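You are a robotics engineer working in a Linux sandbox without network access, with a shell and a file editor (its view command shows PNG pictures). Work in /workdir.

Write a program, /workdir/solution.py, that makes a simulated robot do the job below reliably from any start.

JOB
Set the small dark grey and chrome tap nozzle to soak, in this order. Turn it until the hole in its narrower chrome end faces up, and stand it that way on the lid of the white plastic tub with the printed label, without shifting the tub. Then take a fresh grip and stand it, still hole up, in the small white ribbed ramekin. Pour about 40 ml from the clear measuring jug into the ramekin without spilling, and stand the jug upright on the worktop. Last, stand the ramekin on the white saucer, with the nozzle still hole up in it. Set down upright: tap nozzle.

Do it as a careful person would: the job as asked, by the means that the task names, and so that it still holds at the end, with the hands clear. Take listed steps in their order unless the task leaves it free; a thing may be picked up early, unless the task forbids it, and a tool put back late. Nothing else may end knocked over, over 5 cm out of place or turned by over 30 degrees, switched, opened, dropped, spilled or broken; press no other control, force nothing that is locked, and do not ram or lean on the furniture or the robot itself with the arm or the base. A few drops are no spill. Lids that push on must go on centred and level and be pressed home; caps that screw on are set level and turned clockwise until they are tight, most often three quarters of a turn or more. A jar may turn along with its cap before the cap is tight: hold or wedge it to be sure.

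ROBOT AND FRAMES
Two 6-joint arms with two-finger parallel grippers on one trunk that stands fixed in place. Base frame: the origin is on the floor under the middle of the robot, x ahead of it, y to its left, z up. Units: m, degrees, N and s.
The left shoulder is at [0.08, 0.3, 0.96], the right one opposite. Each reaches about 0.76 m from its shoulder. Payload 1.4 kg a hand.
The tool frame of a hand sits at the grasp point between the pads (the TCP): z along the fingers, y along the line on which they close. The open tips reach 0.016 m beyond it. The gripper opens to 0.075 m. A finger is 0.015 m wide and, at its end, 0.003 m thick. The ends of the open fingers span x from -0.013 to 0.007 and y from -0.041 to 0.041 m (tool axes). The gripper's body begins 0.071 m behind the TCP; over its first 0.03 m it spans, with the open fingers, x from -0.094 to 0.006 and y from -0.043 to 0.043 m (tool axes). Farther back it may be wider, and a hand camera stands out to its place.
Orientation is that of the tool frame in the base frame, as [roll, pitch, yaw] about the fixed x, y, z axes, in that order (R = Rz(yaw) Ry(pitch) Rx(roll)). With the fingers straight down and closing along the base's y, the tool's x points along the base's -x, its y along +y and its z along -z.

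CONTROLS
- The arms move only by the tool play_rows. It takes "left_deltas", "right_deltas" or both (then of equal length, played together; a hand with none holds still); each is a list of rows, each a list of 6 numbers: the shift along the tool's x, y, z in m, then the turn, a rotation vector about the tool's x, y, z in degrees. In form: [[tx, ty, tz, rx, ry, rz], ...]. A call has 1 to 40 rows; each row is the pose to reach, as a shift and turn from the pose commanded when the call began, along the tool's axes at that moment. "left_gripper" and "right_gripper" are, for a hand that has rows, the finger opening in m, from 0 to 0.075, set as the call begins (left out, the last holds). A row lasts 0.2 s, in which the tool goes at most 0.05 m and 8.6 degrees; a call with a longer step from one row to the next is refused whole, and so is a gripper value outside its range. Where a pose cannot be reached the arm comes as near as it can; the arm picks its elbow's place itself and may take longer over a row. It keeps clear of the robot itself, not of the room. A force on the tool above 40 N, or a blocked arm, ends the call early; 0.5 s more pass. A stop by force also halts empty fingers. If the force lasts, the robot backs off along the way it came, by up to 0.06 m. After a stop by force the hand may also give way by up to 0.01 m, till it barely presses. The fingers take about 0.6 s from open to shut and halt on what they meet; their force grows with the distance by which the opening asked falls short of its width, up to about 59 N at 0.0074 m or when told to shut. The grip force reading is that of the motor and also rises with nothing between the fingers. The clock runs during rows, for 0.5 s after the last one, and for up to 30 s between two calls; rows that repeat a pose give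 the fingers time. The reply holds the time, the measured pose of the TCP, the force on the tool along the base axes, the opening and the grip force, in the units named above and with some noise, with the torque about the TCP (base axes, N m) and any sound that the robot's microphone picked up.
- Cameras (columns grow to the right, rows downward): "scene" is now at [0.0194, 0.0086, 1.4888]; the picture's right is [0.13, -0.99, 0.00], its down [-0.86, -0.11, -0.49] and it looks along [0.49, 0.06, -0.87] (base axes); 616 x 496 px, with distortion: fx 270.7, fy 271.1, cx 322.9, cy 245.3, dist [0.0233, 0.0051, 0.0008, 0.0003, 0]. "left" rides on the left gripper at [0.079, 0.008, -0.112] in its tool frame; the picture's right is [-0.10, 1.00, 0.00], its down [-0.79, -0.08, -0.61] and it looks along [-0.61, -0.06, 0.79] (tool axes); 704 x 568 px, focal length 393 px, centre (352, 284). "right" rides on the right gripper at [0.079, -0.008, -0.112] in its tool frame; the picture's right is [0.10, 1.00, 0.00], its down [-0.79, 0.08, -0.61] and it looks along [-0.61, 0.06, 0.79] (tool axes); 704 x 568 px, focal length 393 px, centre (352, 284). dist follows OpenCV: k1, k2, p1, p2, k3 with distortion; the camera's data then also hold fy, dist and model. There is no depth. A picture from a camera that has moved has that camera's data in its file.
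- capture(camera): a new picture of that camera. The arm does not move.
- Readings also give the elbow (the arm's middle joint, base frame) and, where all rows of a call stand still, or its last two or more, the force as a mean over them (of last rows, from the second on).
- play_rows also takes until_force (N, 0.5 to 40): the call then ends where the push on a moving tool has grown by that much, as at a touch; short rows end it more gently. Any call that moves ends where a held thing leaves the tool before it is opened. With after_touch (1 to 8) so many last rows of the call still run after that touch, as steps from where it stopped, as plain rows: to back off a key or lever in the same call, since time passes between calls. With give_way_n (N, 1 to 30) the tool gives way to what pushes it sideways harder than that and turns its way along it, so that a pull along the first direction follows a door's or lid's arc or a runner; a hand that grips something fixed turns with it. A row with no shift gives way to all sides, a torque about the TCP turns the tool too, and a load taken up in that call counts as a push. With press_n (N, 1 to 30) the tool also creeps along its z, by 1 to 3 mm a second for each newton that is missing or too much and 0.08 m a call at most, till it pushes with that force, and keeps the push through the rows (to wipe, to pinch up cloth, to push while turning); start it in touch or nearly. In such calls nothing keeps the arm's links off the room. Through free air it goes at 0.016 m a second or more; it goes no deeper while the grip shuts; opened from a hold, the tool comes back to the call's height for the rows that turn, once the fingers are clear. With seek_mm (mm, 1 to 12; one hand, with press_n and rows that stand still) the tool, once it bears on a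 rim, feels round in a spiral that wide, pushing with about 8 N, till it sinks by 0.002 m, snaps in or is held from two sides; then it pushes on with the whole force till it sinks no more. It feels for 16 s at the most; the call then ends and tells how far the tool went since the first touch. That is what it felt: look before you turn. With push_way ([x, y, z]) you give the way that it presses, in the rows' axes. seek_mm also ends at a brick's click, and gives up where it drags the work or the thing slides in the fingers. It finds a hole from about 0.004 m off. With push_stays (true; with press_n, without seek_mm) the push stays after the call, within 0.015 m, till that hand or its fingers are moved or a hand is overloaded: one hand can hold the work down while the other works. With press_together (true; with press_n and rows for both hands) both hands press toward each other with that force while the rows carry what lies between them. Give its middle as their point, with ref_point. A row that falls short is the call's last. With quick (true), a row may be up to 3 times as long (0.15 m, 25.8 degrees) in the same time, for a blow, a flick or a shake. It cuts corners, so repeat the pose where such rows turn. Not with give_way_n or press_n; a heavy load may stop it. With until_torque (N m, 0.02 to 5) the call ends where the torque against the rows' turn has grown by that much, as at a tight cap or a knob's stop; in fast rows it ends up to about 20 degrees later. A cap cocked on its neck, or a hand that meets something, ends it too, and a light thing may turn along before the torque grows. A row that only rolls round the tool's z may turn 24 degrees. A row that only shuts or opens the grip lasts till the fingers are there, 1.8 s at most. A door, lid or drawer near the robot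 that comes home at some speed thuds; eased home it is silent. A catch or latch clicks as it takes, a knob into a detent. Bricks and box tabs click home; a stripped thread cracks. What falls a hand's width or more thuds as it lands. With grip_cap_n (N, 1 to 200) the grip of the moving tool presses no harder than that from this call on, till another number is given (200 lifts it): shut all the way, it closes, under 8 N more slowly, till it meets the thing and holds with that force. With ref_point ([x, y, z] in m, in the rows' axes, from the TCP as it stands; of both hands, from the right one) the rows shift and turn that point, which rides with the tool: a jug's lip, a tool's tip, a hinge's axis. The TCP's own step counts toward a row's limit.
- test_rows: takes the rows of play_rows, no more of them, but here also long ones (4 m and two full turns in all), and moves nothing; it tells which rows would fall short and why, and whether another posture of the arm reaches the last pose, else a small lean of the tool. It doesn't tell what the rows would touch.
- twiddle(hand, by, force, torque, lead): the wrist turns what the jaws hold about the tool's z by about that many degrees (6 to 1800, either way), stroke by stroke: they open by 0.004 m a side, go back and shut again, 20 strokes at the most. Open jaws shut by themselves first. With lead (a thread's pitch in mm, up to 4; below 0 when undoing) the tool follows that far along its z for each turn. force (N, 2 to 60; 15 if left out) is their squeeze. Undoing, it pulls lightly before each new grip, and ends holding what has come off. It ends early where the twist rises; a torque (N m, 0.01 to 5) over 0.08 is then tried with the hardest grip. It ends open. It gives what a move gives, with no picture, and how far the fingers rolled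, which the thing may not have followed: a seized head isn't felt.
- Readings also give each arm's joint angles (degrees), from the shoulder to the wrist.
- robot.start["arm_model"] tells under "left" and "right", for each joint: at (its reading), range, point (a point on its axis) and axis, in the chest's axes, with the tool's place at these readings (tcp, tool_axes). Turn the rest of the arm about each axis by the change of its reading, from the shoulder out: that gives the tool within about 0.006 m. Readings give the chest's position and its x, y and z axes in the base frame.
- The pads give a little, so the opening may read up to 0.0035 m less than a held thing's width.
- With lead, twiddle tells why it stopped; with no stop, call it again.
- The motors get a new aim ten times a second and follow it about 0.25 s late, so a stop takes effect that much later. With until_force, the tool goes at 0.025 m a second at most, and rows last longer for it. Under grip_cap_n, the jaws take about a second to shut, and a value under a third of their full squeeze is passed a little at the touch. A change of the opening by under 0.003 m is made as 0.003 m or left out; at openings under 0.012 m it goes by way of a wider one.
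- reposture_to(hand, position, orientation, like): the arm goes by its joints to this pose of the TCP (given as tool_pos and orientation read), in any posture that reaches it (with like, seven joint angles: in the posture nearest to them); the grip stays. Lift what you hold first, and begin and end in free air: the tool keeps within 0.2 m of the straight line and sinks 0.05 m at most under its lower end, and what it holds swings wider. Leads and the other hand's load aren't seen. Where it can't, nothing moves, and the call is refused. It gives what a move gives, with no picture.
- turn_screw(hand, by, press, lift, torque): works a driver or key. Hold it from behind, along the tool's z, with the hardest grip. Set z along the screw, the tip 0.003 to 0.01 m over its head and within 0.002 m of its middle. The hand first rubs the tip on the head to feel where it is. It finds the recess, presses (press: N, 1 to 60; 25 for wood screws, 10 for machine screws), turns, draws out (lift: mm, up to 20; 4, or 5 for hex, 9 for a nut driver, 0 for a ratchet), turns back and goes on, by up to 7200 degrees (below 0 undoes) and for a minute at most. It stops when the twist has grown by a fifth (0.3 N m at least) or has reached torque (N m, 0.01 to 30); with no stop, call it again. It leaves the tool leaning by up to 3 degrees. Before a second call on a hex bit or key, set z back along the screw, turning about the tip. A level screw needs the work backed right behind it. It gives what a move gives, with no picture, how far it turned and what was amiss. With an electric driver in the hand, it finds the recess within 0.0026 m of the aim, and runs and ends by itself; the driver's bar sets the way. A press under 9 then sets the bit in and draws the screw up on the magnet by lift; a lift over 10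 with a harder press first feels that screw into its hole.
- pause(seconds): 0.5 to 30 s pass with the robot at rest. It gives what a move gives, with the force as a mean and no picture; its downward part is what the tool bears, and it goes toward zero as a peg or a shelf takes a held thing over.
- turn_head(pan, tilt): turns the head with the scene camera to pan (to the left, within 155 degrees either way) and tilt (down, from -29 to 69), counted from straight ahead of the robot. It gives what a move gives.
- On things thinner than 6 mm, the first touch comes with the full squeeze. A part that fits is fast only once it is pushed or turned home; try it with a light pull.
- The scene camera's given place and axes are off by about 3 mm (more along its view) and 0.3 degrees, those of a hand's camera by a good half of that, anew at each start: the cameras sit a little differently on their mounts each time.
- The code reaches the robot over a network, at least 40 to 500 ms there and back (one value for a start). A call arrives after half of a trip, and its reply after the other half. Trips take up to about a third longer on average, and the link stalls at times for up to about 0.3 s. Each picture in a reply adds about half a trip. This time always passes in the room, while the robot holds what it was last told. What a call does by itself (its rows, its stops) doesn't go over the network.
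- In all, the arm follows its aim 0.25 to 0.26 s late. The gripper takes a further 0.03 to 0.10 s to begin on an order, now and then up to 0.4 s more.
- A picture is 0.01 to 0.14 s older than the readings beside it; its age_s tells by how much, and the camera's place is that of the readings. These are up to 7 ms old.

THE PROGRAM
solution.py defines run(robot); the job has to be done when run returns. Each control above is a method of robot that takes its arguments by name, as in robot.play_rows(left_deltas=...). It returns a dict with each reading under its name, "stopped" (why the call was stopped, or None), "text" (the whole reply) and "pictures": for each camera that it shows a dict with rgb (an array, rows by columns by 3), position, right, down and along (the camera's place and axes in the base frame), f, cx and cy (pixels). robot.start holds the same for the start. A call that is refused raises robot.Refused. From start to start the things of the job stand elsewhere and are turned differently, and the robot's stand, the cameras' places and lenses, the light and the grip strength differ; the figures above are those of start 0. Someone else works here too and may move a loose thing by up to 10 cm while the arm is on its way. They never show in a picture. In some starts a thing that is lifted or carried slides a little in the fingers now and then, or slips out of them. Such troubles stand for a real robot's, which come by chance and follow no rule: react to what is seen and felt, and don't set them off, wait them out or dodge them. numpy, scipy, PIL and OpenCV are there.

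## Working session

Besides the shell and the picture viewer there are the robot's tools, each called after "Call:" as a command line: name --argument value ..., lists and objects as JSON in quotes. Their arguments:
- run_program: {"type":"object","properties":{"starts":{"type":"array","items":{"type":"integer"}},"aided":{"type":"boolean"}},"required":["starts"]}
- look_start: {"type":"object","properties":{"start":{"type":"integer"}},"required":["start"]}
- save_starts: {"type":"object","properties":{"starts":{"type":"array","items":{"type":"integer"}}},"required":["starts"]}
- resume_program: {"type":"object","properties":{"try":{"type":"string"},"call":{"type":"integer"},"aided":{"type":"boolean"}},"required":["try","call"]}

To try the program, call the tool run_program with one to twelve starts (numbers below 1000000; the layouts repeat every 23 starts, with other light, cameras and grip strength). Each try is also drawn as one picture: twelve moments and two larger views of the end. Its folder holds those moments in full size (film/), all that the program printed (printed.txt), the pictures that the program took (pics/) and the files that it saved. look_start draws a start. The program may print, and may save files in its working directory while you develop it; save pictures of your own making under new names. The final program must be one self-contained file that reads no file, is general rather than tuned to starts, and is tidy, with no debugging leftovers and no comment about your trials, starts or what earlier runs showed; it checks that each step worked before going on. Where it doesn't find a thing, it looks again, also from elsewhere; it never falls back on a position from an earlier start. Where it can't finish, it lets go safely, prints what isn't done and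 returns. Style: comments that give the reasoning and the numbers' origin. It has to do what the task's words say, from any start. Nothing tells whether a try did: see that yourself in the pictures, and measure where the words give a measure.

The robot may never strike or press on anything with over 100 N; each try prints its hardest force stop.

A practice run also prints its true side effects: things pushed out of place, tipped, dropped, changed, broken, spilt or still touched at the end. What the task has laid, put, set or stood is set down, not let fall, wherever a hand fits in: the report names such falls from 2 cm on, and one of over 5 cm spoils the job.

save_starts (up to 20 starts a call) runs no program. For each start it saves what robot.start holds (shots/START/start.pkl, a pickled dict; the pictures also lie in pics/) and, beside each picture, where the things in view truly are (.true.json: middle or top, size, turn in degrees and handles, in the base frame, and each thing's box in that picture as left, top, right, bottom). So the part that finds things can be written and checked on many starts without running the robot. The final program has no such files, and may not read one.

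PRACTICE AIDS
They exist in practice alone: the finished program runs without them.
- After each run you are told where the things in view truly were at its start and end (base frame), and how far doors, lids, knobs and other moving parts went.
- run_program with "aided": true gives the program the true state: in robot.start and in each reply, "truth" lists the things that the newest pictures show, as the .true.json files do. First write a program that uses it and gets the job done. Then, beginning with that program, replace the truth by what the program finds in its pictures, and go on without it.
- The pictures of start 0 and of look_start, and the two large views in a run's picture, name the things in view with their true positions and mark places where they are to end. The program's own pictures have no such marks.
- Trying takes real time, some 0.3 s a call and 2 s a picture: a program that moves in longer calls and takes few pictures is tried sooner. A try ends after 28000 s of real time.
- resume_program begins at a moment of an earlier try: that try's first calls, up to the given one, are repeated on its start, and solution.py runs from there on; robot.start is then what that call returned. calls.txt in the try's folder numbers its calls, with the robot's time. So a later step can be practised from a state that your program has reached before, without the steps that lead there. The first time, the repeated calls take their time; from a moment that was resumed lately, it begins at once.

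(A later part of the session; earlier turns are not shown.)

```bash
cd /workdir && cat src/p1_geom.py src/p2_view.py src/p3_shapes.py
```

```text
from collections import namedtuple
from copy import copy

import cv2
import numpy as np
from scipy.ndimage import gaussian_filter1d, minimum_filter
from scipy.spatial.transform import Rotation

# ---------------------------------------------------------------- geometry
# Lengths are in m and angles in radians, in the base frame unless said otherwise.
# A pose is a 4 x 4 matrix, and most helpers take whole stacks of them.

DEG = np.pi / 180
X, Y, Z = np.eye(3)


def unit(v):
    return v / np.maximum(np.linalg.norm(v, axis=-1, keepdims=True), 1e-12)


def level(azimuth):
    """The level unit vector with that azimuth."""
    return np.stack([np.cos(azimuth), np.sin(azimuth), np.zeros_like(azimuth)], -1)


def azimuth_of(v):
    return np.arctan2(v[..., 1], v[..., 0])


def wrap(angle):
    return (angle + np.pi) % (2 * np.pi) - np.pi


def angle_between(a, b):
    return np.arccos(np.clip((unit(a) * unit(b)).sum(-1), -1, 1))


def shift(v):
    v = np.asarray(v, float)
    pose = np.zeros(v.shape[:-1] + (4, 4)) + np.eye(4)
    pose[..., :3, 3] = v
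    return pose


def turn(rotvec, about=None):
    """The turn by a rotation vector, about the origin or about a given point."""
    rotvec = np.asarray(rotvec, float)
    pose = shift(0 * rotvec)
    matrices = Rotation.from_rotvec(rotvec.reshape(-1, 3)).as_matrix()
    pose[..., :3, :3] = matrices.reshape(rotvec.shape + (3,))
    return pose if about is None else shift(about) @ pose @ shift(-np.asarray(about))


def spin(axis, angle, about=None):
    return turn(np.asarray(angle, float)[..., None] * axis, about)


def rotvec_of(pose):
    rotvec = Rotation.from_matrix(pose[..., :3, :3].reshape(-1, 3, 3)).as_rotvec()
    return rotvec.reshape(pose.shape[:-2] + (3,))


def origin(pose):
    return pose[..., :3, 3]


def inverse(pose):
    back = shift(0 * origin(pose))
    back[..., :3, :3] = np.swapaxes(pose[..., :3, :3], -1, -2)
    return back @ shift(-origin(pose))


def carry(pose, points):
    """Points (n x 3) given in the frame of the pose, as seen from outside it."""
    return np.asarray(points) @ np.swapaxes(pose[..., :3, :3], -1, -2) + pose[..., None, :3, 3]


def nudge(pose, six):
    """The pose shifted by six[:3] and turned about its own origin by six[3:]."""
    return shift(six[..., :3]) @ turn(six[..., 3:], origin(pose)) @ pose


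def difference(pose, other):
    """The six numbers that nudge `other` onto `pose`."""
    return np.concatenate([origin(pose) - origin(other), rotvec_of(pose @ inverse(other))], -1)


def blend(start, end, count):
    """Poses along the straight way from start to end, both included; the way is the last stack axis."""
    six = difference(end, start)[..., None, :] * np.linspace(0, 1, count)[:, None]
    return nudge(start[..., None, :, :], six)


def grid(*axes):
    """All combinations of the given values, one flat array for each."""
    return [a.ravel() for a in np.meshgrid(*axes, indexing="ij")]


def pointing(azimuth, pitch, roll=0.0):
    """The tool's orientation: pitch 0 is straight down; at roll 0 the camera is on the low side."""
    return spin(Z, azimuth) @ spin(Y, np.pi - np.asarray(pitch)) @ spin(Z, roll)


# ---------------------------------------------------------------- kinematics
# Sizes as robot.start["arm_model"] gives them with the arm stretched out ahead.
# The left arm is the mirror image of the right one, so a sign tells them apart.

SIDE = {"left": 1.0, "right": -1.0}
JOINTS = [0, 1, 3, 4, 5, 6]  # the third of the seven readings is a dummy
LOWEST = np.array([-148, -88, 2, -88, 2, -118]) * DEG
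HIGHEST = np.array([173, 118, 175, 88, 178, 118]) * DEG
SHOULDER_OFFSET, UPPER_ARM, WRIST_LINK = 0.02, 0.264, 0.074
FOREARM = np.array([0.245, 0.0, 0.06])
WRIST_TO_TCP = np.array([0.044, 0.0, 0.1663])  # tool axes


def arm_base(hand):
    return np.array([0.06, 0.3 * SIDE[hand], 0.96])


def forward(hand, q):
    """The tool's pose, and the places of the elbow and the two wrist joints."""
    sign = -SIDE[hand]
    q = np.moveaxis(q, -1, 0)
    elbow = (shift(arm_base(hand)) @ spin(Z, sign * q[0]) @ shift(SHOULDER_OFFSET * X)
             @ spin(Y, q[1]) @ shift(UPPER_ARM * Z))
    forearm_end = elbow @ spin(Y, q[2] - np.pi / 2) @ shift(FOREARM)
    wrist = forearm_end @ spin(Y, q[3]) @ shift(WRIST_LINK * X)
    tool = (wrist @ spin(Z, sign * (np.pi / 2 - q[4])) @ spin(X, sign * q[5])
            @ spin(Y, np.pi / 2) @ shift(WRIST_TO_TCP))
    return tool, np.stack([origin(elbow), origin(forearm_end), origin(wrist)], -2)


def backward(hand, tool):
    """Joint angles with the elbow up, and how much farther the arm could stretch (below 0: too far)."""
    sign = -SIDE[hand]
    wrist = origin(tool @ shift(-WRIST_TO_TCP)) - arm_base(hand)
    heading = azimuth_of(wrist)
    local = spin(Z, -heading) @ tool
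    fingers = local[..., :3, 2]
    pitch = np.arctan2(-fingers[..., 2], fingers[..., 0])
    pitch = np.where(pitch < -np.pi / 2, pitch + 2 * np.pi, pitch)
    yaw = np.arcsin(np.clip(fingers[..., 1], -1, 1))
    rest = spin(Z, -yaw) @ spin(Y, -pitch) @ local
    roll = np.arctan2(rest[..., 2, 1], rest[..., 1, 1])
    ahead = np.hypot(wrist[..., 0], wrist[..., 1]) - SHOULDER_OFFSET - WRIST_LINK * np.cos(pitch)
    above = wrist[..., 2] + WRIST_LINK * np.sin(pitch)
    span, forearm = np.hypot(ahead, above), np.linalg.norm(FOREARM)
    cosine = (span ** 2 - UPPER_ARM ** 2 - forearm ** 2) / (2 * UPPER_ARM * forearm)
    bend = np.arccos(np.clip(cosine, -1, 1))
    shoulder = (np.arctan2(ahead, above)
                - np.arctan2(forearm * np.sin(bend), UPPER_ARM + forearm * np.cos(bend)))
    elbow = bend + np.arctan2(FOREARM[2], FOREARM[0])
    q = [sign * heading, shoulder, elbow, pitch - shoulder - elbow + np.pi / 2,
         np.pi / 2 - sign * yaw, sign * roll]
    return np.stack(q, -1), UPPER_ARM + forearm - span


# ---------------------------------------------------------------- pictures
# Everything is measured in one way: a model's outline is drawn into the picture, the nearest
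# edges are sought across it, and the model's numbers are moved until the two agree.

def sample(image, uv):
    """The image's values at pixel places, interpolated."""
    flat = np.clip(uv, -9, 9999).astype(np.float32).reshape(-1, 2)
    rows = -(-len(flat) // 1024)  # remap takes at most 32767 places a row
    table = np.resize(flat, (max(rows, 1), 1024, 2))
    values = cv2.remap(image, table, None, cv2.INTER_LINEAR, borderMode=cv2.BORDER_CONSTANT)
    return values.reshape((-1,) + image.shape[2:])[:len(flat)].reshape(uv.shape[:-1] + image.shape[2:])


def blur(image, sigma):
    return cv2.GaussianBlur(image, (0, 0), sigma)


def circle(radius, height, count=120):
    return radius * level(np.arange(count) * 2 * np.pi / count) + height * Z


def solid(rings):
    """Points on a body of revolution that is given as (radius, height) pairs."""
    return np.vstack([circle(*ring) for ring in rings])


def across(tangents):
    return unit(np.stack([tangents[:, 1], -tangents[:, 0]], -1))


class View:
    """One picture. `given` is the camera's pose as told, `pose` the best estimate of it."""

    def __init__(self, camera, picture):
        self.camera = camera
        self.rgb = picture["rgb"].astype(np.float32)
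        self.grey = blur(self.rgb.mean(2), 0.7)
        self.given = shift(picture["position"])
        axes = np.array([picture["right"], picture["down"], picture["along"]]).T
        self.given[:3, :3] = Rotation.from_matrix(axes).as_matrix()
        self.pose = self.given
        self.focal = np.array([picture["f"], picture.get("fy", picture["f"])])
        self.middle = np.array([picture["cx"], picture["cy"]]) - 0.5  # pixel centres are whole numbers
        self.distortion = picture.get("dist", np.zeros(5))
        self.free = np.zeros(self.grey.shape, np.uint8)  # 1 where nothing of the robot is in the way
        self.free[4:-4, 4:-4] = 1

    def project(self, points, pose=None):
        local = carry(inverse(self.pose if pose is None else pose), points)
        x, y = np.moveaxis(np.clip(local[..., :2] / np.maximum(local[..., 2:], 1e-3), -3, 3), -1, 0)
        k1, k2, p1, p2, k3 = self.distortion
        r2 = x * x + y * y
        radial = 1 + r2 * (k1 + r2 * (k2 + r2 * k3))
        bent = [x * radial + 2 * p1 * x * y + p2 * (r2 + 2 * x * x),
                y * radial + 2 * p2 * x * y + p1 * (r2 + 2 * y * y)]
        return np.stack(bent, -1) * self.focal + self.middle

    def in_front(self, points):
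        return bool((carry(inverse(self.pose), points)[:, 2] > 0.015).all())

    def cover(self, points, margin=0, pose=None):
        """A mask of the picture's part that a convex body covers, widened by a margin in pixels."""
        mask = np.zeros_like(self.free)
        pose = self.pose if pose is None else pose
        points = points[carry(inverse(pose), points)[:, 2] > 0.005]
        if len(points) > 2:
            hull = cv2.convexHull(np.round(self.project(points, pose)).astype(np.int32))
            cv2.fillConvexPoly(mask, hull, 1)
            if margin:
                cv2.polylines(mask, [hull], True, int(margin > 0), 2 * abs(margin))
        return mask

    def outline(self, points, pose, camera=None):
        """Evenly spaced points on a convex body's silhouette, in its own frame, with outward normals."""
        uv = self.project(carry(pose, points), camera)
        corners = cv2.convexHull(uv.astype(np.float32), returnPoints=False)[:, 0]
        corners = np.append(corners, corners[0])
        sides = np.diff(uv[corners], axis=0)
        walked = np.append(0, np.cumsum(np.linalg.norm(sides, axis=1) + 1e-9))
        stops = np.linspace(0, walked[-1], int(np.clip(walked[-1] / 4, 32, 200)), endpoint=False)
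        side = np.searchsorted(walked, stops, "right") - 1
        part = ((stops - walked[side]) / np.diff(walked)[side])[:, None]
        return points[corners[side]] * (1 - part) + points[corners[side + 1]] * part, across(sides[side])

    def edges(self, uv, normals, reach, kind):
        """Offset and strength of the best edge across each point, the nearer ones preferred.

        kind: "light" or "dark" for a body lighter or darker than its ground, "either", or "line"
        for a thin light line. Strength is in grey levels.
        """
        steps = np.arange(-reach - 3, reach + 3.1, 0.5)
        along = np.stack([-normals[:, 1], normals[:, 0]], -1)[:, None]
        places = uv[:, None] + normals[:, None] * steps[:, None]
        cut = sum(sample(self.grey, places + side * along) for side in (-1.2, 0, 1.2)) / 3
        if kind == "line":
            response = cut[:, 6:-6] - (cut[:, :-12] + cut[:, 12:]) / 2 - np.abs(cut[:, :-12] - cut[:, 12:]) / 4
        else:
            fall = cut[:, 4:-8] - cut[:, 8:-4]
            response = {"light": fall, "dark": -fall, "either": np.abs(fall)}[kind]
        steps = steps[6:-6]
        response = response * (sample(self.free, places[:, 6:-6]) > 0)
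        best = np.clip((response * np.exp(-0.5 * (steps / reach) ** 2)).argmax(1), 1, len(steps) - 2)
        before, peak, after = (response[np.arange(len(uv)), best + k] for k in (-1, 0, 1))
        fine = np.clip((before - after) / np.minimum(2 * (before - 2 * peak + after), -1e-6), -1, 1)
        return steps[best] + 0.5 * fine, peak


class Trace:
    """Outline points of one thing in one view; pixels(x) tells where they fall for the numbers x."""

    def __init__(self, name, view, pixels, normals, kind, contrast=10.0, within=1.3):
        self.name, self.view, self.pixels, self.normals = name, view, pixels, normals
        self.kind, self.contrast, self.within = kind, contrast, within


def fit(traces, start, covariance, reaches, mean=None):
    """Fit numbers x, with a Gaussian prior, so that the outlines traces(x) lie on edges.

    The search narrows through `reaches` (pixels). Returns x, its covariance, and for each traced
    thing how many points were in view and how many of them ended on an edge.
    """
    x = np.array(start, float)
    mean = x.copy() if mean is None else mean
    prior = np.linalg.inv(covariance)
    information, support = prior, {}
    for reach in reaches:
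        parts = [t for t in traces(x) if len(t.normals)]
        if not parts:
            return x, np.linalg.inv(information), {}
        found = [t.view.edges(t.pixels(x), t.normals, reach, t.kind) for t in parts]
        strong = np.concatenate([strength > t.contrast for t, (_, strength) in zip(parts, found)])

        def depths(numbers):
            return np.concatenate([(t.pixels(numbers) * t.normals).sum(1) for t in parts])

        here = depths(x)
        goal = here + np.concatenate([offset for offset, _ in found])
        slope = np.array([(depths(x + 1e-5 * e) - here) / 1e-5 for e in np.eye(len(x))]).T
        step = np.zeros(len(x))
        scale = max(reach / 4, 0.7)
        for _ in range(5):
            # Cauchy weights shed wrong edges. Neighbouring points err alike, so each counts as
            # no better than 1.5 px, though it is found to a fifth of a pixel.
            miss = here + slope @ step - goal
            weight = strong / (1 + (miss / scale) ** 2) / max(scale, 1.5) ** 2
            information = slope.T @ (slope * weight[:, None]) + prior
            step -= np.linalg.solve(information, slope.T @ (weight * miss) + prior @ (x + step - mean))
        within = np.concatenate([np.full(len(t.normals), t.within) for t in parts])
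        hits = strong & (np.abs(depths(x + step) - goal) < within)
        x = x + step
        names = np.concatenate([[t.name] * len(t.normals) for t in parts])
        support = {t.name: (int((names == t.name).sum()), int(hits[names == t.name].sum())) for t in parts}
    return x, np.linalg.inv(information), support


def share(support, name, least=20):
    """The share of a thing's outline that lay on edges; 0 if too little of it was in view."""
    points, hits = support.get(name, (0, 0))
    return hits / max(points, least)


# ---------------------------------------------------------------- shapes
# Sizes were measured by fitting outlines to close pictures of the things and of the hand.

WORKTOP = 0.85

# The white things, as (radius, height) rings of their silhouettes; the last ring is the top edge.
RINGS = {
    "bowl": [(0.0349, 0.0), (0.0603, 0.0318), (0.0949, 0.083), (0.0945, 0.0845)],
    "tub": [(0.0411, 0.0007), (0.0473, 0.0797), (0.0479, 0.0924), (0.0468, 0.0941)],
    "ramekin": [(0.0429, 0.0009), (0.0452, 0.0438), (0.0449, 0.0453)],
    "saucer": [(0.0752, 0.0183), (0.0747, 0.0195)],
}
BODIES = {name: solid(rings) for name, rings in RINGS.items()}

# The jug's frame has x toward the handle. Its rim is a circle that bulges out into the spout.
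JUG_HEIGHT, JUG_RADIUS, JUG_FOOT, SPOUT, SPOUT_WIDTH = 0.144, 0.0584, 0.049, 0.0118, 17.3 * DEG
AROUND = np.arange(-180, 180, 3) * DEG
JUG_RIM = (level(AROUND + np.pi) * (JUG_RADIUS + SPOUT * np.exp(-(AROUND / SPOUT_WIDTH) ** 2))[:, None]
           + JUG_HEIGHT * Z)
LIP = np.array([-JUG_RADIUS - SPOUT, 0.0, JUG_HEIGHT])
HANDLE = np.array([(0.07, 0, 0.134), (0.085, 0, 0.132)] + [(0.094, 0, z) for z in np.arange(0.04, 0.125, 0.016)])

# The nozzle's frame has z from the middle of the grey spray face to the hole. Its convex parts are
# the grey band, the chrome cone and neck, and the thread.
NOZZLE_PARTS = [solid(rings) for rings in (
    [(0.0183, 0.0), (0.0198, 0.0015), (0.0198, 0.016), (0.0192, 0.0165)],
    [(0.0185, 0.0165), (0.0185, 0.021), (0.0128, 0.036)],
    [(0.0128, 0.036), (0.0128, 0.043)],
    [(0.0145, 0.0425), (0.016, 0.0435), (0.016, 0.056), (0.015, 0.057)])]
NOZZLE_LENGTH = 0.057
LOOPS = {"hole": (circle(0.0099, NOZZLE_LENGTH, 40), "dark"), "rim": (circle(0.0452, 0.0445, 60), "light")}
LYING = shift(0.0187 * Z) @ spin(Y, 95.5 * DEG) @ shift(-0.029 * Z)  # resting on its band and its thread
RAMEKIN_INSIDE = 0.038
SEATS = {"bowl": 0.007, "tub": 0.095, "ramekin": 0.008, "saucer": 0.006}  # how high each bears a thing

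BODIES["nozzle"] = np.vstack(NOZZLE_PARTS)
BODIES["jug"] = np.vstack([JUG_RIM, circle(JUG_FOOT, 0.0)])

# A finger's corners in the tool frame, y counted outward from its pad: the outer edge from the
# tip to the shoulder, the inner edge from the tip to the root, and the tip's other corner.
FINGER = np.array([(0.0061, 0.0025, 0.0159), (0.0082, 0.0061, -0.0138), (0.0079, 0.0201, -0.0468),
                   (-0.005, 0.0, 0.0163), (-0.0263, 0.0003, -0.0098), (-0.0535, 0.0025, -0.0395),
                   (0.0052, 0.0, 0.016)])
FINGER_ROOT = np.array([(0.008, 0.0, -0.071), (0.008, 0.024, -0.071),
                        (-0.07, 0.0, -0.071), (-0.07, 0.024, -0.071)])
PALM = np.stack(grid([-0.094, 0.004], [-0.046, 0.046], [-0.1, -0.064]), -1)
OPEN = 0.075


def finger(gap, side, corners=FINGER):
    return (corners + gap / 2 * Y) * [1, side, 1]


def hand_parts(gap):
    """The convex parts of a hand that its camera sees."""
    return [PALM] + [finger(gap, side, np.vstack([FINGER, FINGER_ROOT])) for side in (-1, 1)]


# ---- for keeping clear: things are what lies under a profile, the robot and its load are balls

def distance_table(profile):
    """Signed distance from a round thing, by millimetres of height (rows) and of radius (columns)."""
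    inside = np.zeros((400, 400), np.uint8)
    corners = [(0, 0)] + profile + [(profile[-1][0], 0)]
    cv2.fillPoly(inside, [np.round(np.array(corners) * 1000).astype(np.int32)], 1)
    outward, inward = (cv2.distanceTransform(m, cv2.DIST_L2, cv2.DIST_MASK_PRECISE) for m in (1 - inside, inside))
    return (outward - inward) / 1000


DISTANCES = {name: distance_table(profile) for name, profile in {
    "bowl": [(0, 0.007), (0.029, 0.007), (0.056, 0.033), (0.091, 0.085), (0.095, 0.085)],
    "tub": [(0, 0.095), (0.048, 0.095)],
    "ramekin": [(0, 0.008), (0.036, 0.008), (0.04, 0.046), (0.045, 0.046)],
    "saucer": [(0, 0.006), (0.04, 0.007), (0.075, 0.02)],
    "jug": [(0, 0.04), (0.05, 0.04), (0.057, 0.145), (0.06, 0.145)],
    "handle": [(0, 0.14), (0.013, 0.14)],
    "nozzle": [(0, NOZZLE_LENGTH), (0.017, NOZZLE_LENGTH), (0.017, 0.025), (0.02, 0.02)],
}.items()}


def balls(centres, radius):
    centres = np.reshape(centres, (-1, 3))
    return np.column_stack([centres, np.full(len(centres), radius)])


def hand_balls(gap):
    """A hand as balls (x, y, z, radius) in the tool frame: fingers, palm, motor, camera and its stalk."""
    z = np.linspace(0.016, -0.064, 11)
    thickness = np.interp(-z, [-0.016, 0.014, 0.047, 0.064], [0.003, 0.007, 0.02, 0.022])
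    back = np.linspace(-0.006, -0.094, 11)  # the hollow back of a finger counts as filled
    front = np.full(len(z), 0.007)
    sections = [(front, 0 * z), (front, thickness), (back, 0 * z), (back, thickness), ((back + front) / 2, thickness)]
    skin = np.vstack([np.column_stack([x, y, z]) for x, y in sections])
    return np.vstack([balls([finger(gap, side, skin) for side in (-1, 1)], 0.0),
                      balls(np.stack(grid([-0.078, -0.044, -0.01], [-0.028, 0, 0.028], [-0.087]), -1), 0.018),
                      balls([(-0.044, 0, -0.125)], 0.034), balls([(-0.083, 0, -0.113)], 0.018),
                      balls([(0.086, -0.008, -0.118), (0.086, 0.008, -0.118)], 0.018),
                      balls([(x, 0, -0.121) for x in (0.0, 0.02, 0.04, 0.06)], 0.008)])


def arm_balls(joints):
    """The forearm and the wrist as balls, from the places of their joints."""
    elbow, forearm_end, wrist = np.moveaxis(joints, -2, 0)
    centres = [elbow + part * (forearm_end - elbow) for part in (0, 0.25, 0.5, 0.75, 1)] + [wrist]
    return np.stack(centres, -2), np.full(6, 0.042)


LOADS = {
    "nozzle": np.vstack([balls(circle(0.017, 0.003, 8), 0.003), balls([(0, 0, 0.042)], 0.016)]),
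    "ramekin": balls([circle(0.04, z, 16) for z in (0.005, 0.04)], 0.005),
    "jug": np.vstack([balls([circle(np.interp(z, [0, JUG_HEIGHT], [JUG_FOOT, JUG_RADIUS]) - 0.003, z, 16)
                             for z in np.linspace(0.003, JUG_HEIGHT - 0.003, 6)], 0.003),
                      balls(LIP, 0.001), balls(HANDLE, 0.01)]),
}
# Weight (N) and height of the middle of weight, as reckoned from how far each makes an arm sag.
WEIGHTS = {"nozzle": (0.5, 0.025), "ramekin": (2.0, 0.02), "jug": (3.0, 0.045)}
```

```bash
cd /workdir && cat src/p4_world.py src/p4b_find.py
```

```text
# ---------------------------------------------------------------- where everything is
# The readings of an arm are off by degrees, but in an orderly way: each joint has an offset, the
# arm's foot and its camera sit a little askew. One Kalman filter holds these errors together with
# the places of the things, so that every picture of a white thing also tells where the hand is.

JOINT_SPREAD = np.array([1.0, 1.0, 1.0, 3.0, 1.5, 2.5]) * DEG
JOINT_PLAY = 0.12 * DEG  # how much an offset changes from one posture to the next
SEEN, FOUND = 0.6, 0.75  # the share of an outline that must lie on edges, at a known place and at a new one


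def six(length, angle):
    return np.repeat([length, angle], 3)


def loop_normals(uv):
    return across(np.roll(uv, -1, 0) - np.roll(uv, 1, 0))


def outline_of(name, view, pose, camera=None):
    """What to seek of a thing: points in its own frame, their normals, the kind of edge and its least contrast."""
    if name == "jug":  # clear plastic shows little but its rim, as a thin light line
        return JUG_RIM, loop_normals(view.project(carry(pose, JUG_RIM), camera)), "line", 5.0
    if name in LOOPS:
        loop, kind = LOOPS[name]
        return loop, -loop_normals(view.project(carry(pose, loop), camera)), kind, 8.0
    if name in RINGS:
        points, normals = view.outline(BODIES[name], pose, camera)
        real = (np.abs(points[:, 2] - 0.06) > 0.019) | (name != "tub")  # the hull bridges the lid's overhang
        return points[real], normals[real], "light", 10.0
    # The nozzle's cone mirrors its ground, so only the band and the thread have sure edges.
    whole = sum(view.cover(carry(pose, part[::3]), 0, camera) for part in NOZZLE_PARTS)
    points, normals = map(np.vstack, zip(*(view.outline(NOZZLE_PARTS[k], pose, camera) for k in (0, -1))))
    outer = sample(whole, view.project(carry(pose, points), camera) + 2 * normals) == 0
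    return points[outer], normals[outer], "either", 8.0


class World:
    def __init__(self, mounts):
        self.mounts = mounts  # each hand camera's nominal pose in its tool frame
        spreads = {"scene": six(0.005, 0.4 * DEG)}
        for hand in SIDE:
            spreads[hand, "joints"] = JOINT_SPREAD
            spreads[hand, "foot"] = six(0.008, 0.5 * DEG)
            spreads[hand, "camera"] = six(0.002, 0.2 * DEG)
        for name in BODIES:
            spreads[name] = np.array([0.1, 0.1, 1.0])  # x, y and the turn about the upright
        ends = np.cumsum([len(s) for s in spreads.values()])
        self.slot = {key: np.arange(end - len(s), end) for (key, s), end in zip(spreads.items(), ends)}
        self.x = np.zeros(ends[-1])
        self.covariance = np.diag(np.concatenate(list(spreads.values())) ** 2)
        self.floor = {}  # the height on which each thing stands; held and unfound things have none
        self.host = None  # the white thing that bears the nozzle, if any
        self.lying = True  # whether the nozzle lies on its side

    # ---- what the state means

    def foot(self, hand, x):
        return nudge(shift(arm_base(hand)), x[self.slot[hand, "foot"]]) @ shift(-arm_base(hand))

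    def arm(self, hand, q, x=None):
        """The true pose of the tool, and the true places of the joints, at the readings q."""
        x = self.x if x is None else x
        tool, joints = forward(hand, q + x[self.slot[hand, "joints"]])
        return self.foot(hand, x) @ tool, carry(self.foot(hand, x), joints)

    def readings_for(self, hand, tool):
        q, slack = backward(hand, inverse(self.foot(hand, self.x)) @ tool)
        return q - self.x[self.slot[hand, "joints"]], slack

    def mount(self, hand, x=None):
        return nudge(self.mounts[hand], (self.x if x is None else x)[self.slot[hand, "camera"]])

    def camera(self, view, x):
        if view.camera == "scene":
            return nudge(view.given, x[self.slot["scene"]])
        return self.arm(view.camera, view.q, x)[0] @ self.mount(view.camera, x)

    def standing(self, name, place):
        pose = shift([place[0], place[1], self.floor.get(name, WORKTOP)]) @ spin(Z, place[2])
        return pose @ LYING if name == "nozzle" and self.lying else pose

    def pose(self, name):
        return self.standing(name, self.x[self.slot[name]])

    def feature(self, name):
        """What a thing is known by."""
        if name == "nozzle" and self.host == "ramekin" and not self.lying:
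            return "hole"  # the ramekin's wall hides most of the rest
        if name == "ramekin" and self.floor.get(name, WORKTOP) > WORKTOP:
            return "rim"  # white on the white saucer, only this stands out
        return name

    def where(self, name):
        return origin(self.pose(name))

    def put(self, name, place, floor=WORKTOP):
        """Start a thing's place anew, as good to about 2 cm."""
        slot = self.slot[name]
        if name == self.host:  # the nozzle rides along
            self.x[self.slot["nozzle"][:2]] += place[:2] - self.x[slot[:2]]
            self.floor["nozzle"] = floor + SEATS[name]
        self.x[slot[:len(place)]] = place
        self.covariance[slot] = self.covariance[:, slot] = 0
        self.covariance[slot, slot] = np.array([0.02, 0.02, 0.3]) ** 2
        self.floor[name] = floor

    def leave(self, name, pose, floor):
        """A thing has left the hand in this pose."""
        if name == "nozzle":
            self.lying = pose[2, 2] < 0.7
            pose = pose @ inverse(LYING) if self.lying else pose
        self.put(name, [*pose[:2, 3], azimuth_of(pose[:3, 0])], floor)

    def supposing(self, name, floor, **facts):
        """A copy in which a thing stands at the given height, for trying places out."""
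        other = copy(self)
        vars(other).update(facts, floor={**self.floor, name: floor})
        return other

    def loosen(self, key, spread):
        self.covariance[self.slot[key], self.slot[key]] += spread ** 2

    # ---- keeping clear

    def room(self, centres, radii, ignore=()):
        """The least distance of balls (the last stack axis) from the worktop and the things on it."""
        obstacles = [(name, self.where(name)) for name in self.floor if name not in ignore]
        if "jug" in dict(obstacles):
            obstacles += [("handle", p) for p in carry(self.pose("jug"), [-0.058 * X, 0.07 * X, 0.088 * X])]
        distance = centres[..., 2] - WORKTOP + ("worktop" in ignore)
        for name, foot in obstacles:
            offset = centres - foot
            row, column = (np.clip(np.round(v * 1000), 0, 399).astype(int)
                           for v in (offset[..., 2], np.hypot(offset[..., 0], offset[..., 1])))
            distance = np.minimum(distance, DISTANCES[name][row, column])
        return (distance - radii).min(-1)

    def ease(self, hand, tool):
        """How far poses stay within the arm's limits, in radians; a centimetre of reach counts as 10 degrees."""
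        q, slack = self.readings_for(hand, tool)
        return np.minimum(np.minimum(q - LOWEST, HIGHEST - q).min(-1), slack * 1000 * DEG)

    # ---- learning from pictures

    def expect(self, measure):
        """What the numbers measure(x) should be, how they depend on the state, and how sure that is."""
        mean = measure(self.x)
        slope = np.array([(measure(self.x + 1e-5 * e) - mean) / 1e-5 for e in np.eye(len(self.x))]).T
        return mean, slope, slope @ self.covariance @ slope.T + 1e-8 * np.eye(len(mean))

    def absorb(self, expected, fitted, certainty):
        mean, slope, spread = expected
        gain = self.covariance @ slope.T @ np.linalg.inv(spread)
        self.x = self.x + gain @ (fitted - mean)
        self.covariance = self.covariance - gain @ (spread - certainty) @ gain.T

    def see_fingers(self, view, gap):
        """Learn how a camera sits on its hand, from the open fingers before a plain ground."""
        hand = view.camera
        edges = []
        for side in (-1, 1):
            corners = finger(gap, side)
            for a, b, outward, count in ((0, 1, 1, 8), (1, 2, 1, 8), (3, 4, -1, 8), (4, 5, -1, 6), (6, 0, 1, 2)):
                edges.append((corners[a] + np.linspace(0.2, 0.8, count)[:, None] * (corners[b] - corners[a]),
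                              outward * side))
        points = np.vstack([line for line, _ in edges])
        normals = np.vstack([across(np.gradient(view.project(line, self.mounts[hand]), axis=0)) * sign
                             for line, sign in edges])
        trace = Trace("fingers", view, lambda z: view.project(points, nudge(self.mounts[hand], z)), normals, "dark")
        expected = self.expect(lambda x: x[self.slot[hand, "camera"]])
        z, certainty, support = fit(lambda z: [trace], expected[0], expected[2], (20, 14, 9, 5, 3, 3))
        if share(support, "fingers") > SEEN:
            self.absorb(expected, z, certainty)
        return share(support, "fingers")

    def traces(self, view, names, z):
        """The outlines of things for z = (the camera's nudge, then the place of each thing)."""
        camera = nudge(view.pose, z[:6])
        poses = {name: self.pose(name) for name in self.floor}
        poses.update({name: self.standing(name, z[6 + 3 * k:9 + 3 * k]) for k, name in enumerate(names)})
        covers = {name: view.cover(carry(pose, BODIES[name][::4]), 4, camera) for name, pose in poses.items()}
        far = {name: np.linalg.norm(origin(pose) - origin(camera)) for name, pose in poses.items()}
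        result = []
        for k, name in enumerate(names):
            points, normals, kind, contrast = outline_of(self.feature(name), view, poses[name], camera)
            placed = carry(poses[name], points)
            uv = view.project(placed, camera)
            clear = sample(view.free, uv) > 0
            for other, cover in covers.items():
                if name == "nozzle" and other == self.host:  # what is below the host's rim shows only through it
                    top = carry(poses[other], circle(*RINGS[other][-1]))
                    clear &= (placed[:, 2] > top[0, 2]) | (sample(view.cover(top, -3, camera), uv) > 0)
                elif other == name or (self.feature(name), other) == ("rim", "saucer"):
                    continue
                elif far[other] < far[name] or name in RINGS and other != "jug":
                    clear &= sample(cover, uv) == 0  # hidden, or white before a light ground

            def pixels(z, k=k, name=name, points=points[clear]):
                return view.project(carry(self.standing(name, z[6 + 3 * k:9 + 3 * k]), points), nudge(view.pose, z[:6]))

            # The shapes are good to 0.8 mm, but the ramekin may stand 3 degrees aslant in the saucer's well.
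            within = max(1.3, (0.002 if self.feature(name) == "rim" else 0.0008) * view.focal[0] / far[name])
            result.append(Trace(name, view, pixels, normals[clear], kind, contrast, within))
        return result

    def in_view(self, view, name):
        top = carry(self.pose(name), BODIES[name][-120::5] if name != "jug" else JUG_RIM[::5])
        sight = origin(view.pose) - top.mean(0)
        # A flat view shows a rim as a mere line, which will do only for a solid thing close by.
        telling = unit(sight)[2] > 0.3 or name == "nozzle" or name != "jug" and np.linalg.norm(sight) < 0.2
        return telling and view.in_front(top) and sample(view.free, view.project(top)).sum() >= 5

    def aim(self, view, names):
        """A first guess at a hand camera's nudge: the turn about the wrist that suits the edges best."""
        z = np.concatenate([np.zeros(6)] + [self.x[self.slot[name]] for name in names])
        smooth = blur(np.log(view.grey + 20), 3)
        slopes = np.dstack([np.gradient(smooth, axis=1), np.gradient(smooth, axis=0)])
        slopes *= cv2.erode(view.free, np.ones((9, 9), np.uint8))[..., None]
        outlines = [view.outline(BODIES[name], self.pose(name)) for name in names]
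        points = np.vstack([carry(self.pose(name), p[::3]) for name, (p, _) in zip(names, outlines)])
        normals = np.vstack([n[::3] for _, n in outlines])
        steps = np.arange(-8, 8.1, 1.0) * DEG
        turns = np.stack(grid(steps, steps, steps), -1)
        poses = turn(turns, origin(self.arm(view.camera, view.q)[0] @ shift(-WRIST_TO_TCP))) @ view.pose
        score = np.clip(-(sample(slopes, view.project(points, poses)) * normals).sum(-1), -0.06, 0.06).sum(-1)
        score *= np.exp(-0.5 * (turns ** 2).sum(1) / (12 * DEG) ** 2)
        return difference(poses[score.argmax()], view.pose)

    def match(self, view, names, nudged, slack, reaches):
        """Fit the camera and the named things, each allowed to lie off its place by a further `slack`."""
        def measure(x):
            return np.concatenate([difference(self.camera(view, x), view.pose)] + [x[self.slot[n]] for n in names])

        mean, _, spread = expected = self.expect(measure)
        spread = spread + np.diag([0] * 6 + [slack ** 2] * 3 * len(names))
        start = np.append(nudged, mean[6:])
        z, certainty, support = fit(lambda z: self.traces(view, names, z), start, spread, reaches, mean)
        return expected, z, certainty, support

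    def see(self, view, also=None):
        """Learn from the white things in a picture, and from one more.

        Returns, for each of them that enough is in view of, whether it is where it should be.
        """
        if view.camera != "scene":
            self.loosen((view.camera, "joints"), JOINT_PLAY)
        view.pose = self.camera(view, self.x)
        names = [name for name in self.floor if (name in RINGS or name == also) and self.in_view(view, name)]
        if not names:
            return {}
        spread = self.expect(lambda x: difference(self.camera(view, x), view.pose))[2]
        unsure = np.trace(spread[3:, 3:]) > (1.5 * DEG) ** 2
        nudged = self.aim(view, [name for name in names if name in RINGS] or names) if unsure else np.zeros(6)

        # First let each thing go where its edges are, so that one that was moved can't mislead.
        (mean, _, _), z, certainty, support = self.match(view, names, nudged, 0 if unsure else 0.01, (20, 12, 7, 4, 3))
        seen = []
        for k, name in enumerate(names):
            place = slice(6 + 3 * k, 8 + 3 * k)
            moved = np.linalg.norm(z[place] - mean[place]) > 0.004 + 2 * np.sqrt(np.trace(certainty[place, place]))
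            if share(support, name, 50 if moved else 20) > (FOUND if moved else SEEN):
                seen.append(name)
                if moved:
                    self.put(name, z[6 + 3 * k:9 + 3 * k], self.floor[name])
        if seen:
            expected, z, certainty, closer = self.match(view, seen, z[:6], 0.0, (12, 6, 3, 3))
            seen = [name for name in seen if share(closer, name) > SEEN]
        if seen:
            self.absorb(expected, z, certainty)
            view.pose = self.camera(view, self.x)
        return {name: name in seen for name in support if name in seen or support[name][0] >= 30}


# ---------------------------------------------------------------- finding things
# An outline is swept over many places for a rough score; the best few are then fitted properly.

def places_about(middle, half, step):
    """A level grid of places; `half` is its half width, or a pair of them."""
    x, y = grid(*(np.arange(-h, h + step / 2, step) for h in np.broadcast_to(half, 2)))
    return middle + np.column_stack([x, y, 0 * x])


def pixel_size(view, point):
    return np.linalg.norm(point - origin(view.pose)) / view.focal[0]


def slopes(view, sigma):
    """Steps in brightness as a field of gradients, scaled so that a doubling gives about 0.3."""
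    smooth = blur(np.log(view.grey + 20), sigma) * sigma
    return np.dstack([np.gradient(smooth, axis=1), np.gradient(smooth, axis=0)]) * view.free[..., None]


def ridges(view, sigma):
    """Thin light lines as a field that gives their strength when dotted with squares(normal)."""
    down, right = np.gradient(blur(np.log(view.grey + 20), sigma))
    field = -sigma ** 2 * np.dstack([np.gradient(right, axis=1), np.gradient(right, axis=0), np.gradient(down, axis=0)])
    return field * (view.free / (1 + (sigma * np.hypot(down, right) / 0.06) ** 2))[..., None]  # a step is no line


def squares(normals):
    x, y = np.moveaxis(normals, -1, 0)
    return np.stack([x * x, 2 * x * y, y * y], -1)


def sweep(view, field, points, weights, places, cap, shape=np.positive):
    """The mean response of an outline at each place; the cap keeps a few strong edges from winning."""
    responses = ((sample(field, view.project(points + chunk[:, None])) * weights).sum(-1)
                 for chunk in np.array_split(places, len(places) // 10000 + 1))
    return np.concatenate([np.clip(shape(response) / cap, -1, 1).mean(-1) for response in responses])


def peaks(places, score, count, apart):
    score, found = score.copy(), []
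    for _ in range(count):
        found.append(places[score.argmax()])
        score[np.linalg.norm(places - found[-1], axis=1) < apart] = -np.inf
    return found


def find_white(world, view, name, middle, half):
    """Seek a white thing about a point, and at that point's height. Returns its place, or None."""
    step = 0.004
    places = places_about(middle, half, step)
    for other in set(world.floor) & set(RINGS) - {name}:
        if world.floor[other] == middle[2]:  # it can't stand inside another
            apart = RINGS[name][0][0] + RINGS[other][0][0] - 0.01
            places = places[np.linalg.norm(places - world.where(other), axis=1) > apart]
    world = world.supposing(name, middle[2])
    top = circle(*RINGS[name][-1], 32)
    field = slopes(view, max(1.2, 0.7 * step / pixel_size(view, middle)))
    score = sweep(view, field, top, loop_normals(view.project(top + middle)), places, 0.2)
    best = FOUND, None
    for place in peaks(places, score, 6, 0.02):
        if not view.in_front(top + place):
            continue
        start = np.append(np.zeros(6), place)
        spread = np.diag(np.append(six(0.002, 0.1 * DEG), [0.01] * 3) ** 2)
        z, _, support = fit(lambda z: world.traces(view, [name], z), start, spread, (8, 5, 3, 3))
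        if share(support, name, 26) > best[0]:
            best = share(support, name, 26), z[6:8]
    return best[1]


def find_nozzle(world, view, host, middle, half, lying):
    """Seek the nozzle about a point of what bears it. Returns its best place, with the share of it that fits."""
    step = 0.002
    places = places_about(middle, half, step)
    field = slopes(view, max(1.0, 0.6 * step / pixel_size(view, middle)))
    world = world.supposing("nozzle", middle[2], host=host, lying=lying)
    turns = np.arange(-180, 180, 10) * DEG if lying else np.zeros(1)
    scores = []
    for angle in turns:
        pose = world.standing("nozzle", np.append(middle[:2], angle))
        points, normals, _, _ = outline_of(world.feature("nozzle"), view, pose)
        every = slice(None, None, len(points) // 40 + 1)
        scores.append(sweep(view, field, carry(pose, points[every]) - middle, normals[every], places, 0.1, np.abs))
    # A turn counts as the way that it moves the nozzle's ends.
    trials = np.vstack([np.column_stack([places[:, :2], np.tile(0.02 * level(a)[:2], (len(places), 1))]) for a in turns])
    best, white = (0.0, None), np.percentile(view.grey[view.free > 0], 95)
    for trial in peaks(trials, np.concatenate(scores), 6, 0.008):
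        start = np.concatenate([np.zeros(6), trial[:2], [azimuth_of(trial[2:])]])
        spread = np.diag(np.append(six(0.0005, 0.05 * DEG), [0.004, 0.004, 0.15]) ** 2)
        z, _, support = fit(lambda z: world.traces(view, ["nozzle"], z), start, spread, (6, 4, 3, 3))
        # The lines of an empty white vessel may fit as well, but the nozzle is under half as bright.
        part = LOOPS["hole"][0] if world.feature("nozzle") == "hole" else BODIES["nozzle"][::4]
        inside = view.grey[view.cover(carry(world.standing("nozzle", z[6:]), part)) & view.free > 0]
        if share(support, "nozzle", 36) > best[0] and np.mean(inside < 0.7 * white) > 0.5:
            best = share(support, "nozzle", 36), z[6:]
    return best


def fit_hold(traces, name, slide, swing):
    """The nudge, in tool axes, that puts a held thing's outline on edges; None if there is none.

    The thing can only slide and swing in the pads' plane. That is tried, in the given steps, if it
    isn't about where it was.
    """
    def fitted(steps):
        start = steps * six(slide, swing)
        z, _, support = fit(traces, start, np.diag(six(0.002, 1.2 * DEG) ** 2), (9, 6, 4, 3))
        return share(support, name, 50) - 0.04 * np.linalg.norm(steps), z  # among equals the nearest wins

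    fits, z = fitted(np.zeros(6))
    if DEBUG: print('  hold', name, z[:3] * 1e3, z[3:] / DEG, round(fits, 2))
    if fits < FOUND:
        tries = np.stack(grid(range(-2, 3), [0], range(-2, 3), [0], range(-1, 2), [0]), -1)
        fits, z = max(map(fitted, tries), key=lambda result: result[0])
        if DEBUG: print('  hold wide', z[:3] * 1e3, z[3:] / DEG, round(fits, 2))
    return z if fits > SEEN - 0.05 else None


DEBUG = True


def find_jug(world, view, middle, half):
    """Seek the jug by its rim. Returns its best place, the share of the rim that fits, and that of the spout."""
    step = 0.0025
    places = places_about(middle, half, step)
    field = ridges(view, max(0.9, 0.6 * step / pixel_size(view, middle + JUG_HEIGHT * Z)))
    for name in set(world.floor) & set(RINGS):  # white rims would outshine it
        field *= 1 - view.cover(carry(world.pose(name), BODIES[name][::4]), 3)[..., None]
        places = places[np.linalg.norm((places - world.where(name))[:, :2], axis=1) > JUG_FOOT + RINGS[name][0][0]]
    ring = circle(JUG_RADIUS, JUG_HEIGHT, 48)
    score = sweep(view, field, ring, squares(loop_normals(view.project(ring + middle))), places, 0.02)

    def lines(poses, points):
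        uv = view.project(carry(poses, points))
        normals = across(np.gradient(uv, axis=1).reshape(-1, 2)).reshape(uv.shape)
        return np.clip((sample(field, uv) * squares(normals)).sum(-1), -0.03, 0.03).mean(-1)

    turns = np.arange(-180, 180, 4) * DEG
    spout = JUG_RIM[np.abs(AROUND) < 1.3 * SPOUT_WIDTH]
    spread = np.diag(np.append(six(0.0005, 0.05 * DEG), [0.004, 0.004, 0.1]) ** 2)
    best = None, 0.0, 0.0
    for place in peaks(places, score, 4, 0.015):
        # The spout is where the line bulges out, and where it is missing from the circle.
        poses = shift(place) @ spin(Z, turns)
        votes = lines(poses, spout) - lines(poses, unit(spout * [1, 1, 0]) * JUG_RADIUS + JUG_HEIGHT * Z)
        for heading in peaks(level(turns), votes, 2, 0.5):
            start = np.concatenate([np.zeros(6), place[:2], [azimuth_of(heading)]])
            z, _, support = fit(lambda z: world.traces(view, ["jug"], z), start, spread, (5, 3, 3))
            if share(support, "jug", 80) > best[1]:
                pose = world.standing("jug", z[6:])
                uv = view.project(carry(pose, spout))
                offset, strength = view.edges(uv, across(np.gradient(uv, axis=0)), 3, "line")
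                best = z[6:], share(support, "jug", 80), np.mean((np.abs(offset) < 1.5) & (strength > 5))
    return best
```

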